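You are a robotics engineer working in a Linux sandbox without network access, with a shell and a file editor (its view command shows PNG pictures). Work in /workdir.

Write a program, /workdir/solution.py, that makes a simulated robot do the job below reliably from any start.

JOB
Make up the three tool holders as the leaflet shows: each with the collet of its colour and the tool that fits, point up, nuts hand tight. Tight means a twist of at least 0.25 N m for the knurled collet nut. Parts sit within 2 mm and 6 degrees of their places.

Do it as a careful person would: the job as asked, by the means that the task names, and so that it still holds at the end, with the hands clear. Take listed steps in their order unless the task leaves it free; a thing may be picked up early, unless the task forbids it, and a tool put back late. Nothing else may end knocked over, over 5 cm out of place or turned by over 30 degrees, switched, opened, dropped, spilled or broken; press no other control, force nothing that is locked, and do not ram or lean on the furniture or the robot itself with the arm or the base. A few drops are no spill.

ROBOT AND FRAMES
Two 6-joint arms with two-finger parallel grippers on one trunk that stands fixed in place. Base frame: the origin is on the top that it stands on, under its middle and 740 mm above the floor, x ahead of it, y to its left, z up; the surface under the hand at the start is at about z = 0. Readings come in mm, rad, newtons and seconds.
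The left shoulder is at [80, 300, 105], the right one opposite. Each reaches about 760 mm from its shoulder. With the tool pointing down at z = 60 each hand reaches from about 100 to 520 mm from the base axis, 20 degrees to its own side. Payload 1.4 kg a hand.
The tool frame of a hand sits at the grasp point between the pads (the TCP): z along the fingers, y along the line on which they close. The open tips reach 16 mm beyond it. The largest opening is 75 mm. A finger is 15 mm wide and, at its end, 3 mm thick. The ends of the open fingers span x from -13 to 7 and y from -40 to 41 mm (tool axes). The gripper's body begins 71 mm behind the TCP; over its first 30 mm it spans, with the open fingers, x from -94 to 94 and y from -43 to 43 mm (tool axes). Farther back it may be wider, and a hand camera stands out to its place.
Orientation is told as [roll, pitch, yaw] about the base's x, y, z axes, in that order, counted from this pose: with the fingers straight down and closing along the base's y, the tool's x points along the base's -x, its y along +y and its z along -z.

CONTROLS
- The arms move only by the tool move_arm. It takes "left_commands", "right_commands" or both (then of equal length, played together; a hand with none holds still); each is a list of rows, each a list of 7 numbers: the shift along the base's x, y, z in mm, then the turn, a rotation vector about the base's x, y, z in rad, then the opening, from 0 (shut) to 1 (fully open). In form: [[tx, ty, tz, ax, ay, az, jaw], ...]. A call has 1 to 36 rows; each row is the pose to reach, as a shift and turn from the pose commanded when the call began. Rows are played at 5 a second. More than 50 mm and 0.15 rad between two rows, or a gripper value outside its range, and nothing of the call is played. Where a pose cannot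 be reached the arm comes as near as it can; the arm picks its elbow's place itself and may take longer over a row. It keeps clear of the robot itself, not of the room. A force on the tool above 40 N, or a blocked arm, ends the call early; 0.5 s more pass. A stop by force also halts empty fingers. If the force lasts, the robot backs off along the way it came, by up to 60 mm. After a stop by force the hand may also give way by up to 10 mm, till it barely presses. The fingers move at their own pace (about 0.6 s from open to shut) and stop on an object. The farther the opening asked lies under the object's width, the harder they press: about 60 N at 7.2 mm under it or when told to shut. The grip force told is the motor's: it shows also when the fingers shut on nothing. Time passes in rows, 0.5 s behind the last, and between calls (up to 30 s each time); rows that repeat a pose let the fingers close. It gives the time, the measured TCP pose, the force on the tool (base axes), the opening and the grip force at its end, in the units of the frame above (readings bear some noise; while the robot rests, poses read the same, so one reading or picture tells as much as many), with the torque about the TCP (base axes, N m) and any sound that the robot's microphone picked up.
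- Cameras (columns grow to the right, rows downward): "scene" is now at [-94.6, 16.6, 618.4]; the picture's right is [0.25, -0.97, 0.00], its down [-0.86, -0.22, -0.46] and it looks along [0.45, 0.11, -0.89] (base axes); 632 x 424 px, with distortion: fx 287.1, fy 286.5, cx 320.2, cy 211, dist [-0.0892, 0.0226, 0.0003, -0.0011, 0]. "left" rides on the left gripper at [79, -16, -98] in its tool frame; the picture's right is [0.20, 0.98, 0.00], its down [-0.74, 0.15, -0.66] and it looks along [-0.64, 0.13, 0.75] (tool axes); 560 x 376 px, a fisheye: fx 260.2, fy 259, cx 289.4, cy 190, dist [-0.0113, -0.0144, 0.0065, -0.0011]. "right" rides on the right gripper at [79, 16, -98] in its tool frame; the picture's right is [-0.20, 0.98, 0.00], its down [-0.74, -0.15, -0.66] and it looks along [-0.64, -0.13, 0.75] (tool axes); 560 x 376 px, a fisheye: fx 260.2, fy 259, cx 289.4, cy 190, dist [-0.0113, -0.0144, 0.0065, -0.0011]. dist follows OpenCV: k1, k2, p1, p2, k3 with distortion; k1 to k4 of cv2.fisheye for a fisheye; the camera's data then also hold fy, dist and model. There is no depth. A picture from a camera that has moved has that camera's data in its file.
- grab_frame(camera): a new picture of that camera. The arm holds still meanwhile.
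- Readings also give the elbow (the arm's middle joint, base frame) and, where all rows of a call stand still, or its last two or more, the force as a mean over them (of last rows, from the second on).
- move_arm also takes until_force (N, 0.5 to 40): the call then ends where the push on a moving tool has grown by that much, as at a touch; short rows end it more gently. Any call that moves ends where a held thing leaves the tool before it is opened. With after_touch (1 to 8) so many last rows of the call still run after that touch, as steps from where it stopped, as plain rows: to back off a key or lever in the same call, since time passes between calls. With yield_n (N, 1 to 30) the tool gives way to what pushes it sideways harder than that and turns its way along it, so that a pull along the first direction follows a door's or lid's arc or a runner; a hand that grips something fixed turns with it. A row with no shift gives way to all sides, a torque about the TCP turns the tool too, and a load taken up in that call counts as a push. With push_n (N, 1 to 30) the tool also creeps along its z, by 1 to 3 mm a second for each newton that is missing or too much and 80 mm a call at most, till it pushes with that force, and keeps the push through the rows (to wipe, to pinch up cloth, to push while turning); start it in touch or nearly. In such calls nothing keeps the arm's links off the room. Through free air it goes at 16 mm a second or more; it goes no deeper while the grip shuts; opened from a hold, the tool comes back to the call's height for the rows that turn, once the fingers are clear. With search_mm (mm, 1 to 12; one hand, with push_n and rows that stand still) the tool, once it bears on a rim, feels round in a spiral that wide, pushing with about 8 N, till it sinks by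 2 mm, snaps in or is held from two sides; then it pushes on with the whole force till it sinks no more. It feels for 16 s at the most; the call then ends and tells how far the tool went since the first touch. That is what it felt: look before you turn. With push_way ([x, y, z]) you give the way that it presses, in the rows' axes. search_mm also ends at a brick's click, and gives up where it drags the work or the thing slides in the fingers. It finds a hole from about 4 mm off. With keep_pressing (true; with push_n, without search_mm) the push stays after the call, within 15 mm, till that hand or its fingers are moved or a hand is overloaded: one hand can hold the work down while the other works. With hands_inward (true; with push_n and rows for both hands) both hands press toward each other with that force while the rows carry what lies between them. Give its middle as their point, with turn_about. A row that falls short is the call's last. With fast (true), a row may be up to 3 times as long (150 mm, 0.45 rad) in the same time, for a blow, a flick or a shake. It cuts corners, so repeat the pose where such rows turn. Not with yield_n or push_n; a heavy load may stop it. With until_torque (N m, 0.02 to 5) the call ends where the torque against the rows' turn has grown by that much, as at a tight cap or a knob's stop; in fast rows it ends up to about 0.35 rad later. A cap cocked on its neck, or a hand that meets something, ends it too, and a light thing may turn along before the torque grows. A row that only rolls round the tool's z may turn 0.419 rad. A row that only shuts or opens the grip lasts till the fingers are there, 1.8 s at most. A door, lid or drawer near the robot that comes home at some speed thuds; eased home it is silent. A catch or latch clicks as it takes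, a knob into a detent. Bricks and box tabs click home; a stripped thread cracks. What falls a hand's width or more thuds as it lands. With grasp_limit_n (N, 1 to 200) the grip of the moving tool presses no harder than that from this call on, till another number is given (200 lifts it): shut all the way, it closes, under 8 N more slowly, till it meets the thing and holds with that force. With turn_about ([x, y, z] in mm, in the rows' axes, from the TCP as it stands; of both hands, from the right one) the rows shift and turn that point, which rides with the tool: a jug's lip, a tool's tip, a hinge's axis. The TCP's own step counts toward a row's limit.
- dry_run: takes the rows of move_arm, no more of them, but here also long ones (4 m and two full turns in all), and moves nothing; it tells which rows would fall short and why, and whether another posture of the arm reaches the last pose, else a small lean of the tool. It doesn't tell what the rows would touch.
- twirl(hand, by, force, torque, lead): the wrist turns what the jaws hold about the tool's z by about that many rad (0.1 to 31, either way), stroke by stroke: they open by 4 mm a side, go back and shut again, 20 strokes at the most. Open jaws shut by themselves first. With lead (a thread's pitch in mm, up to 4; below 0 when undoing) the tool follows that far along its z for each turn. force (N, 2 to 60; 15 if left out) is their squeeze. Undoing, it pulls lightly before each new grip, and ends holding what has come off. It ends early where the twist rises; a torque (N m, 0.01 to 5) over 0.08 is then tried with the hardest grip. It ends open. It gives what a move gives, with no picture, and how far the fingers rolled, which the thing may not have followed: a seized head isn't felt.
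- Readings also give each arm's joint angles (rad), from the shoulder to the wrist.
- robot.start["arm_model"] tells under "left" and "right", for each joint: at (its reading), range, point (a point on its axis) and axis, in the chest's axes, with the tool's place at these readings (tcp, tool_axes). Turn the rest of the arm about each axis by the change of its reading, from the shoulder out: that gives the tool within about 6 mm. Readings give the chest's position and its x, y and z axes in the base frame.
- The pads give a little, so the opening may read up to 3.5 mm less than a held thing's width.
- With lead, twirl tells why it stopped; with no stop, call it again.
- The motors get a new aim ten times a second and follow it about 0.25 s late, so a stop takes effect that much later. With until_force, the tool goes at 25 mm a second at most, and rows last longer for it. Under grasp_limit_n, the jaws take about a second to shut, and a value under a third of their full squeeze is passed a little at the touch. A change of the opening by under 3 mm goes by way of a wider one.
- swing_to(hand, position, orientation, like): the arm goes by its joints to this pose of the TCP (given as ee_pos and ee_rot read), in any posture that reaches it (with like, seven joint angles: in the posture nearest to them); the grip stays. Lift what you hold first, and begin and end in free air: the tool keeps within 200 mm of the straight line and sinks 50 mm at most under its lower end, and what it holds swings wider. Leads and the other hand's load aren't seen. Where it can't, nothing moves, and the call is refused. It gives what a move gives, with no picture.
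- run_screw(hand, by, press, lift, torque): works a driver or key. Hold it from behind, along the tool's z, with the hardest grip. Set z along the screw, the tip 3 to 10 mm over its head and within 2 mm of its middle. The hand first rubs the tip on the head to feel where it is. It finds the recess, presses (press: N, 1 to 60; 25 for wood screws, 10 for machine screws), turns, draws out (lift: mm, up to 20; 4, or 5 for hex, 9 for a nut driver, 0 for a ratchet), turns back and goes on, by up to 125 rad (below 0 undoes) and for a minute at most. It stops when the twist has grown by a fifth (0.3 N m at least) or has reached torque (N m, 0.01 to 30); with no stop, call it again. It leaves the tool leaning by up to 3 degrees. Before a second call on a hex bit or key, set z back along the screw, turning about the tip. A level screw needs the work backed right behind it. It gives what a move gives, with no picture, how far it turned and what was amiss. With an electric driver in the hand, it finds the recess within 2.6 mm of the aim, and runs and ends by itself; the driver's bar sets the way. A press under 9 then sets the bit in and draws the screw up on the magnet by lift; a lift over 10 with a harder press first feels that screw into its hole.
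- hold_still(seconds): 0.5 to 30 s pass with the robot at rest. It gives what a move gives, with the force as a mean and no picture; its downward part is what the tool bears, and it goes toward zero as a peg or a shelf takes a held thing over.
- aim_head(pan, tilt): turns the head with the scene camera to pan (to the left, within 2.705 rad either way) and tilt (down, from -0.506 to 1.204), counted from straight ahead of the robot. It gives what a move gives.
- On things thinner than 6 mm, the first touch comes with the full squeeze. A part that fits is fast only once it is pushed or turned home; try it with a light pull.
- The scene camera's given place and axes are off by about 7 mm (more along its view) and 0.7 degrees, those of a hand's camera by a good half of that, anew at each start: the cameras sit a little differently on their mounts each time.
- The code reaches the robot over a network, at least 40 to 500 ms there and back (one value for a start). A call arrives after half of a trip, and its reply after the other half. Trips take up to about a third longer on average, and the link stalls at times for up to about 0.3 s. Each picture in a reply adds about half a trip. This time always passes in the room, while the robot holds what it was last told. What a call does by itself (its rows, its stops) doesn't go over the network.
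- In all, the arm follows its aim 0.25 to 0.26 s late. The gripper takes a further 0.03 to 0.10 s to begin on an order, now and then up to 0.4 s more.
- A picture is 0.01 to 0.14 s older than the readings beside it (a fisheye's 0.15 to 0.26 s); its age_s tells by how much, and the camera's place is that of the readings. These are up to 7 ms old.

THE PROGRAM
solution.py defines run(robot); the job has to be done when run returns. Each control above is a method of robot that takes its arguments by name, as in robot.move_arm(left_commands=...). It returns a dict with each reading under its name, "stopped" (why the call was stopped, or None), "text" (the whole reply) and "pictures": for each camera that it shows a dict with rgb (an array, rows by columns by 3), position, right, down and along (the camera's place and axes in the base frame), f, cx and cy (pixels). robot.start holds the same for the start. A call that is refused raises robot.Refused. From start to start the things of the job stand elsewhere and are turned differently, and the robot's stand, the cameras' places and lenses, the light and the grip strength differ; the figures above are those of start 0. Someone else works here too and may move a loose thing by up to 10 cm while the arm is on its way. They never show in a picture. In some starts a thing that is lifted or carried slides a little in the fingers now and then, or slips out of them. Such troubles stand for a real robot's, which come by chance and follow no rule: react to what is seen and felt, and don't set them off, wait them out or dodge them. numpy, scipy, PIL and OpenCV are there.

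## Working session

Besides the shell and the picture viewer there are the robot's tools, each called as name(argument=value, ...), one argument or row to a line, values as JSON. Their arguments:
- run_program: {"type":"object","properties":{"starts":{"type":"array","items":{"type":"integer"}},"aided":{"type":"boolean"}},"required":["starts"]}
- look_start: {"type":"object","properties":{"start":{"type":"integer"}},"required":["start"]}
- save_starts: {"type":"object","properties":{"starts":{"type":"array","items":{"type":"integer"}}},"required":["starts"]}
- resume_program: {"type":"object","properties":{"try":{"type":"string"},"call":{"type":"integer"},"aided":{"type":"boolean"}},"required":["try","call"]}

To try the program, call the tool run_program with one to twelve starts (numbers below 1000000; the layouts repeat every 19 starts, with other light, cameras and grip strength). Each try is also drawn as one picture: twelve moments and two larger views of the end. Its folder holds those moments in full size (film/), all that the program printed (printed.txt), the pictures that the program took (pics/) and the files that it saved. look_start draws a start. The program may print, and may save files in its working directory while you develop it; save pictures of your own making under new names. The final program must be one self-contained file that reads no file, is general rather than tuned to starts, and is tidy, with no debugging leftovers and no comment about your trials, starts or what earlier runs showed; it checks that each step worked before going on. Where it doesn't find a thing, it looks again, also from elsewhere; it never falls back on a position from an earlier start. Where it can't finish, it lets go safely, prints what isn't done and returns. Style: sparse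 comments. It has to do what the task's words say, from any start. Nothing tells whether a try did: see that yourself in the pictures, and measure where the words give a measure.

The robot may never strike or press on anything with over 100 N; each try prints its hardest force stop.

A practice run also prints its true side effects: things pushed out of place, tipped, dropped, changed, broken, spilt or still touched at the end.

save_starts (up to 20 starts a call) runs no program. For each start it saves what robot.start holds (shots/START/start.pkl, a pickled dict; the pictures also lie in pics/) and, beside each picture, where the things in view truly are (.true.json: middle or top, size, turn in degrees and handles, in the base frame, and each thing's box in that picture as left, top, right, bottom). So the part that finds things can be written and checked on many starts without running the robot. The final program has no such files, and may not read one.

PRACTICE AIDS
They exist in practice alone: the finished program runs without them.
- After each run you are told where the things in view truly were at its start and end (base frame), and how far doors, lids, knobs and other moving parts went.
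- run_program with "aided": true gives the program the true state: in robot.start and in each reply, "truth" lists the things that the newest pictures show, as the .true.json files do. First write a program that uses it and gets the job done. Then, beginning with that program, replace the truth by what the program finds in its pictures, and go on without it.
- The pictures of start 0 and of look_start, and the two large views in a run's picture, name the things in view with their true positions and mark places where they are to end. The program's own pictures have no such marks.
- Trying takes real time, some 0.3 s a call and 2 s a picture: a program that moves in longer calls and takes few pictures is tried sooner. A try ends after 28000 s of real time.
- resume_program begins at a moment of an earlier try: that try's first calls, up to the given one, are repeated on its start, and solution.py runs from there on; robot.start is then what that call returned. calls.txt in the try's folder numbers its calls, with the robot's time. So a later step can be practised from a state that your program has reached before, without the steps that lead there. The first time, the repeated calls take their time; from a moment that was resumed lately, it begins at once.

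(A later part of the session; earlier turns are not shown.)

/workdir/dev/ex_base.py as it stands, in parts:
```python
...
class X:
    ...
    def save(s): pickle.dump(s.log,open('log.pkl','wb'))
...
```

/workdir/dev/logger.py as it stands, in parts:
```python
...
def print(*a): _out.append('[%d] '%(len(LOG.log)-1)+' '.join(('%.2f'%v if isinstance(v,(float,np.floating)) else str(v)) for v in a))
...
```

View /workdir/v/final_check_b.png

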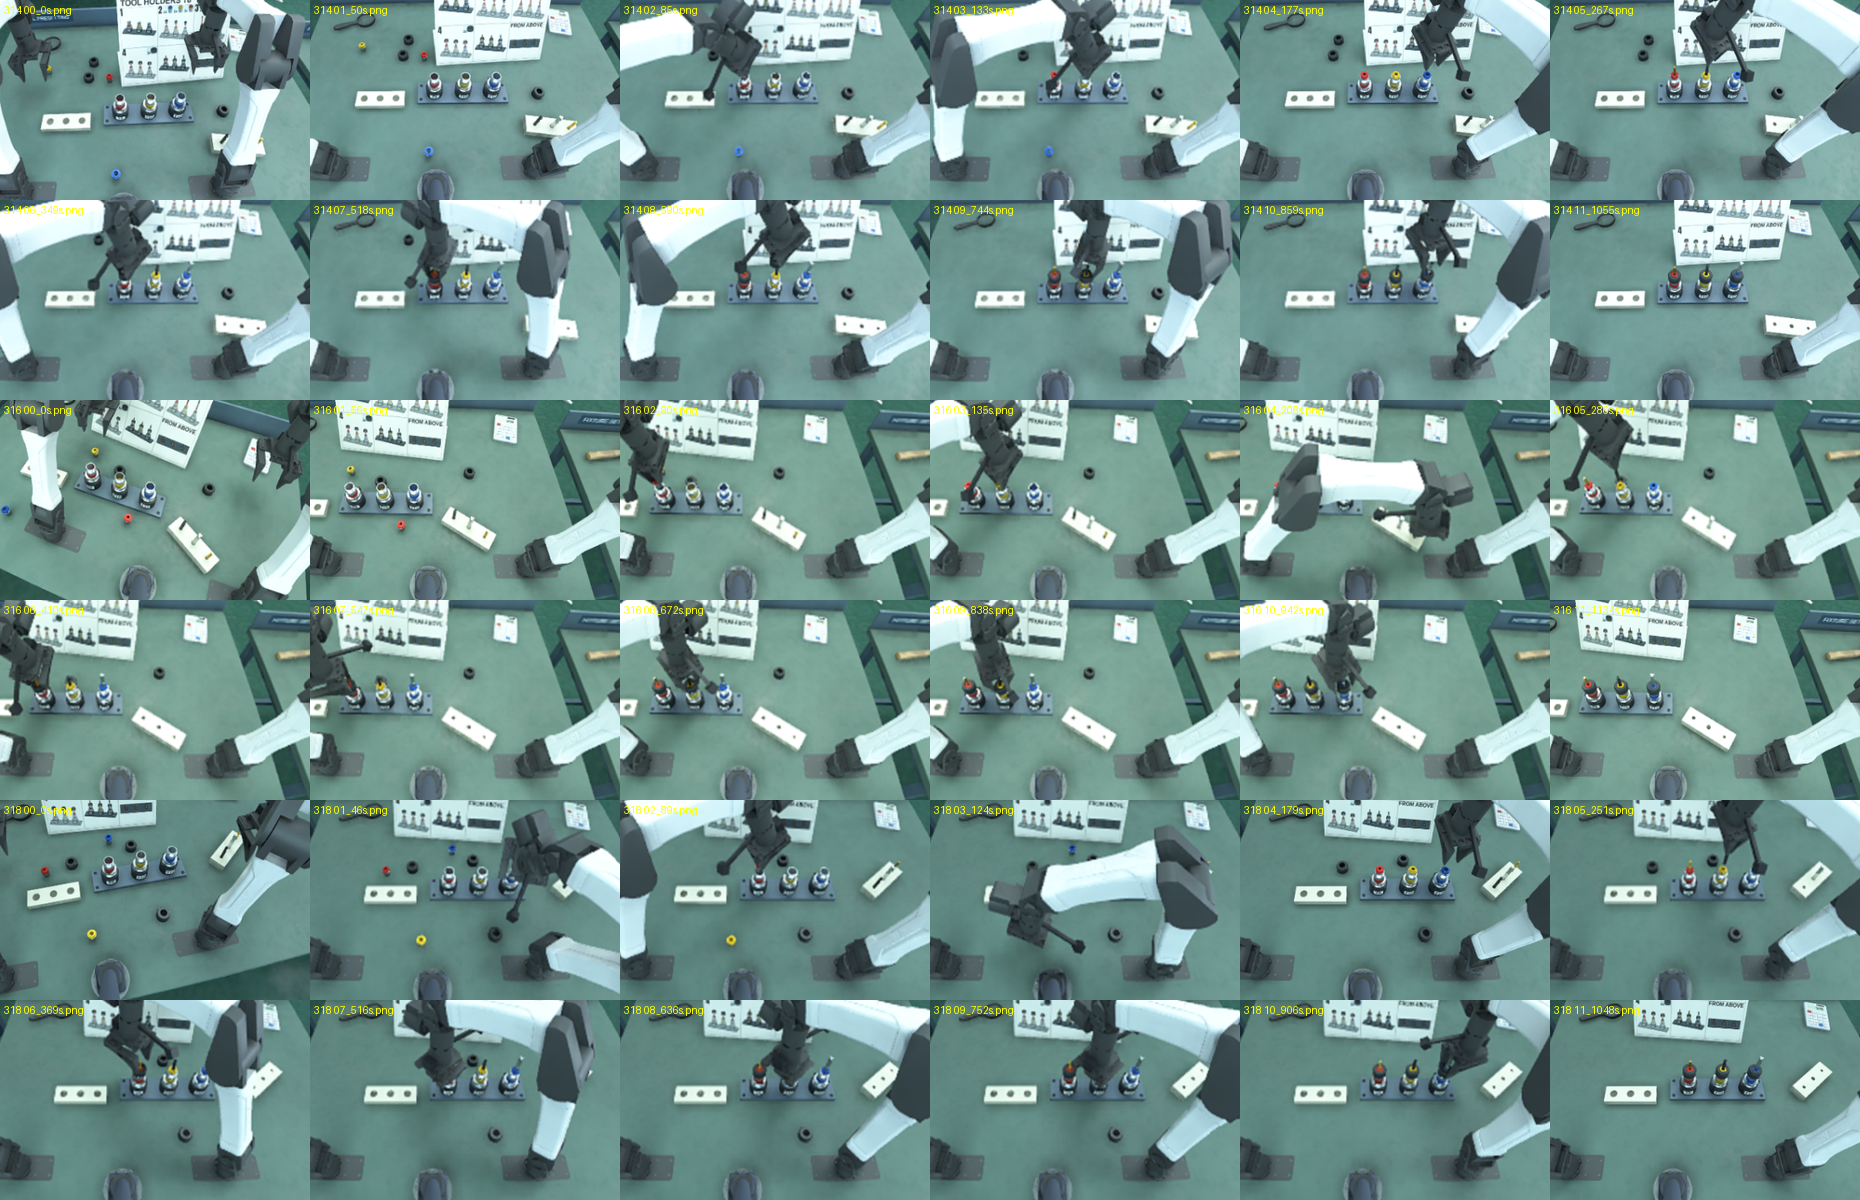

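View /workdir/v/final_check_c.png

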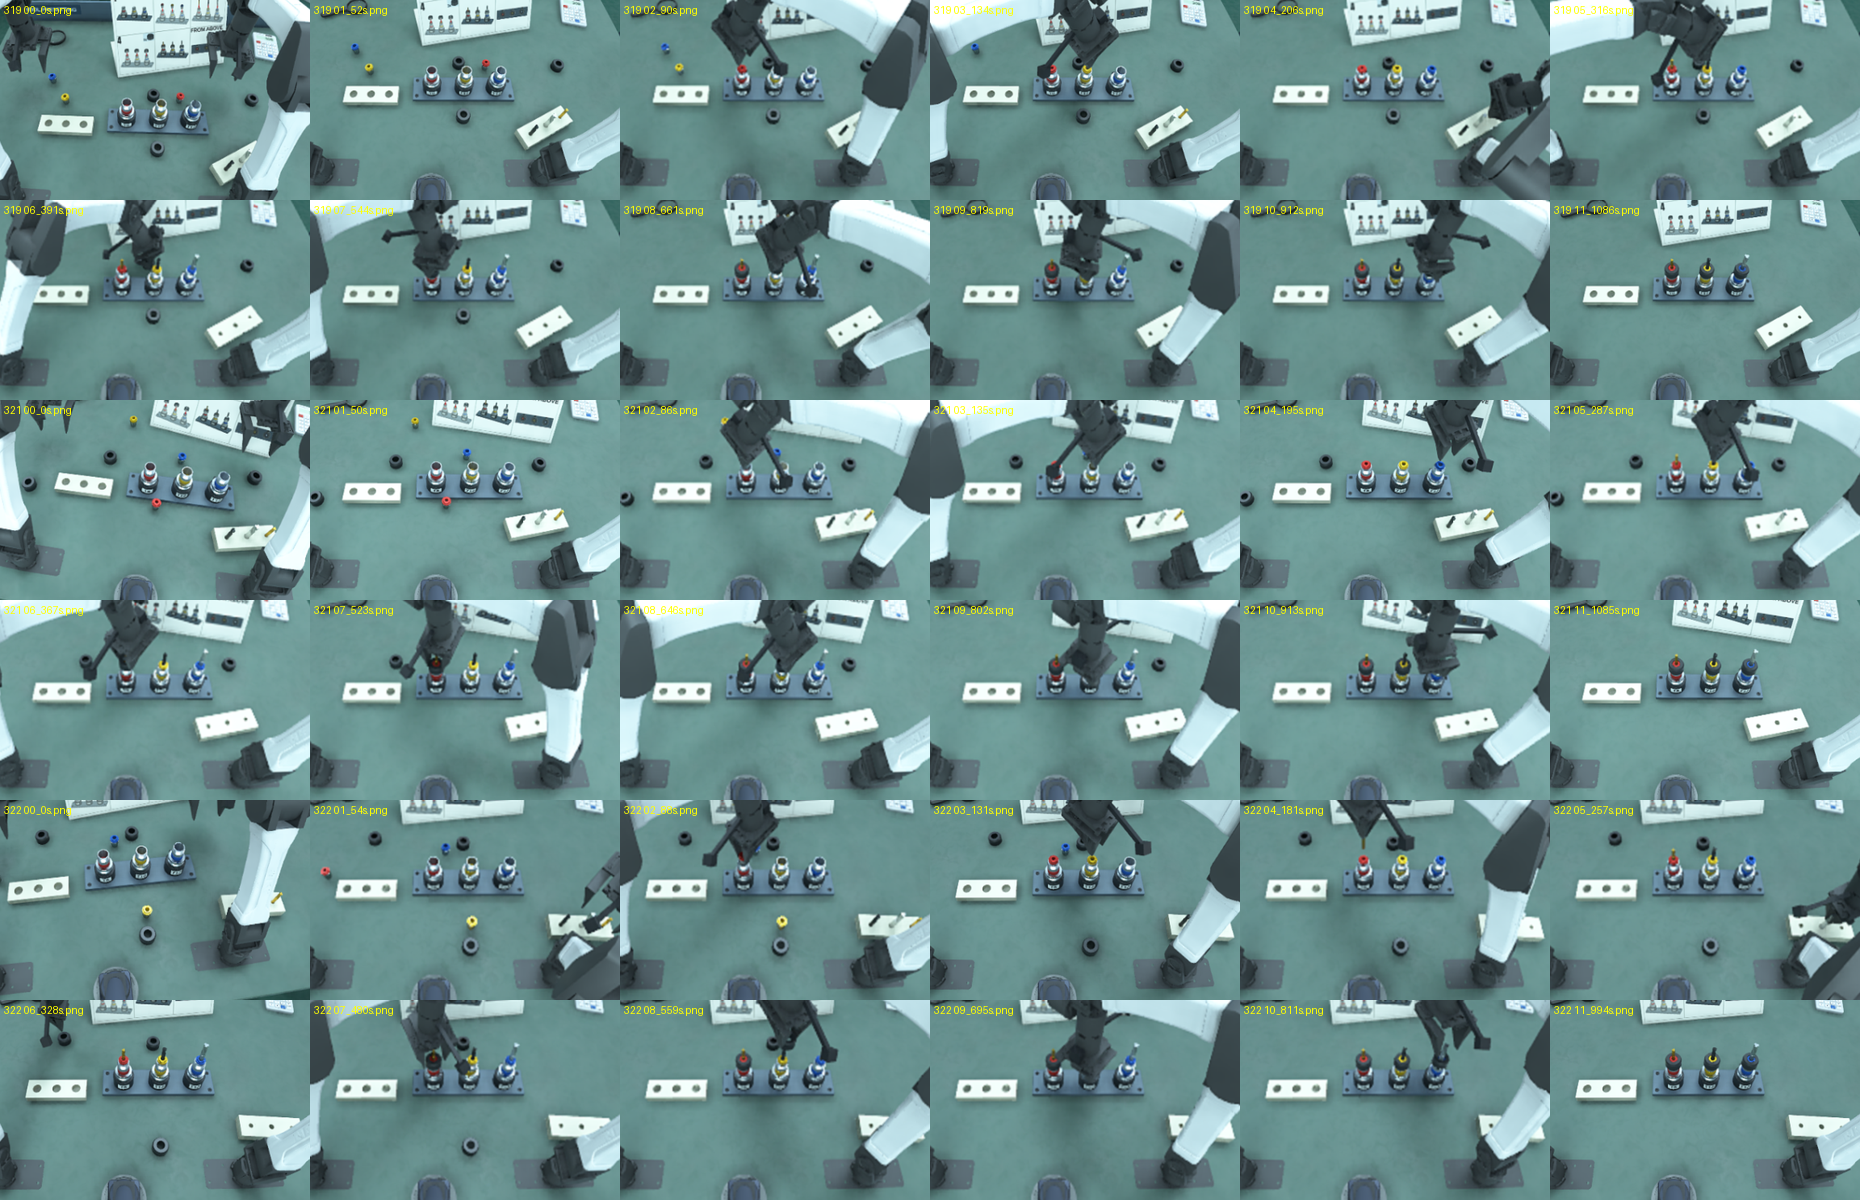

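```bash
cd /workdir/runs; python3 - <<'E'
from PIL import Image, ImageDraw
import glob,os
fs=[]
for s,a,b in (('322',285,299),('317',97,116)):
    for f in sorted(glob.glob(f'036_start{s}/pics/*.png')):
        n=int(os.path.basename(f)[:3])
        if a<=n<=b: fs.append((s,f))
print(len(fs))
R=(len(fs)+3)//4
W=Image.new('RGB',(1880,315*R))
for i,(s,f) in enumerate(fs):
    c=Image.open(f).convert('RGB').resize((470,315),Image.LANCZOS)
    ImageDraw.Draw(c).text((4,4),s+' '+os.path.basename(f),fill=(255,255,0))
    W.paste(c,((i%4)*470,(i//4)*315))
W.save('/workdir/v/final_check_d.png')
E
```

```text
12
```

View /workdir/v/final_check_d.png

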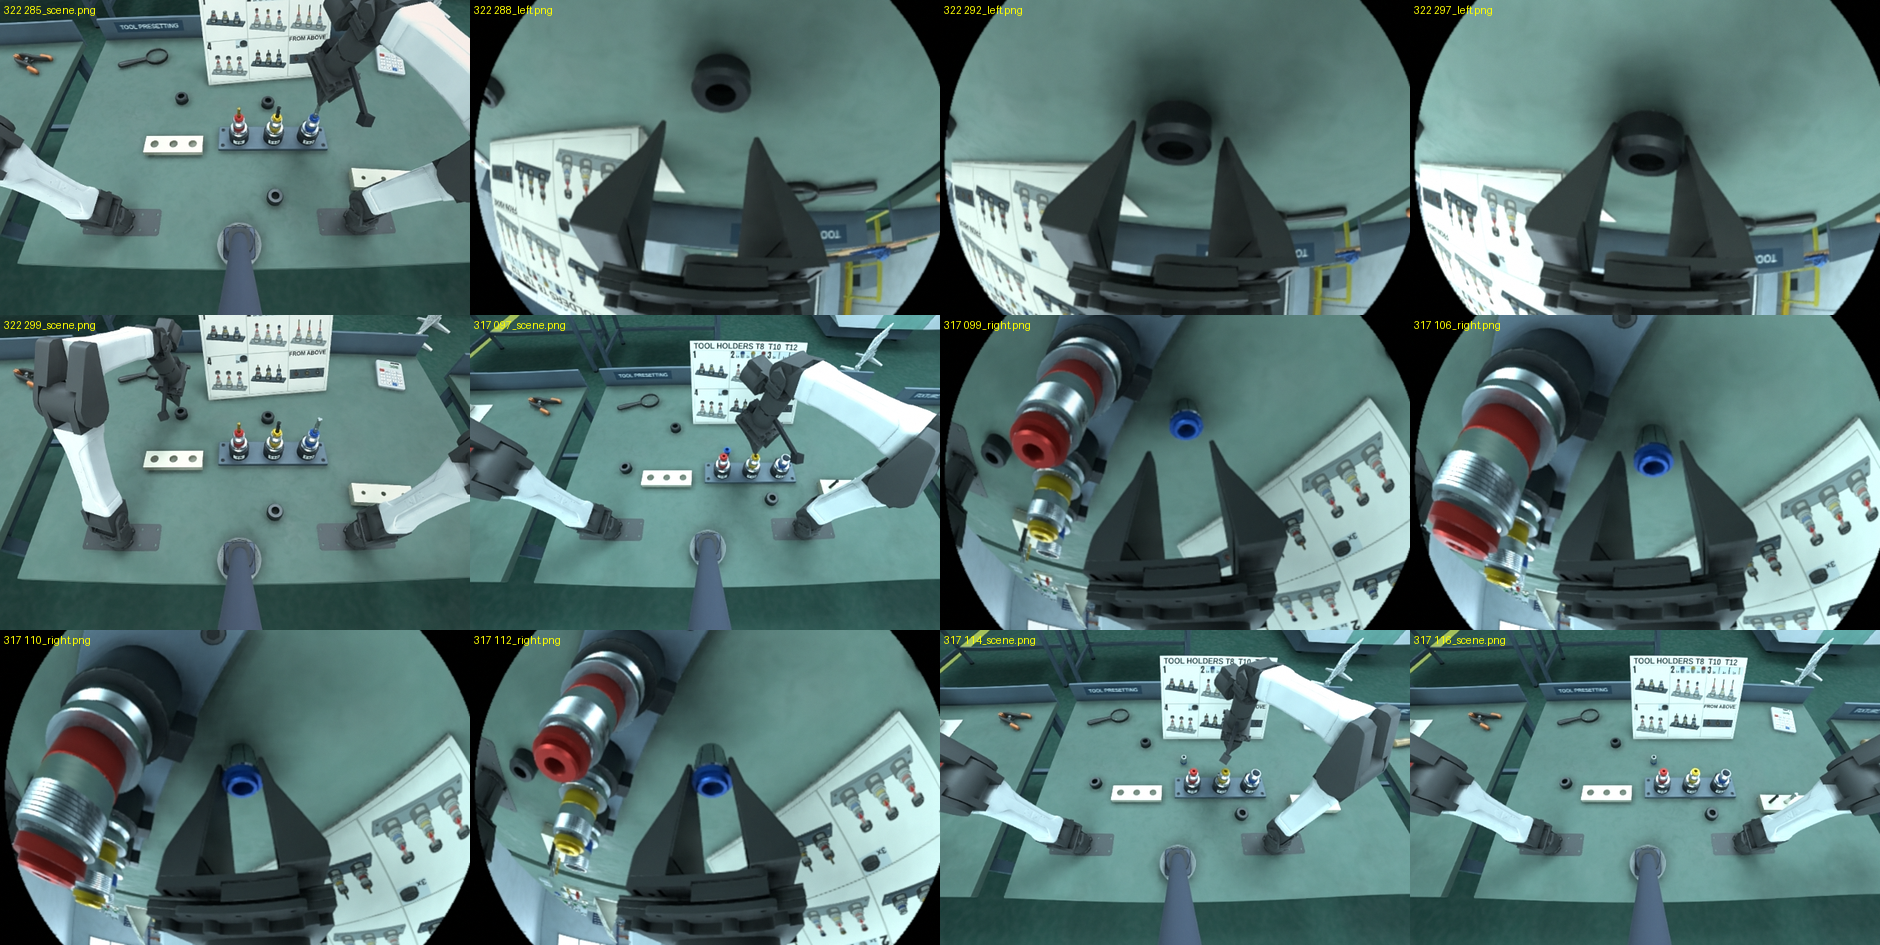

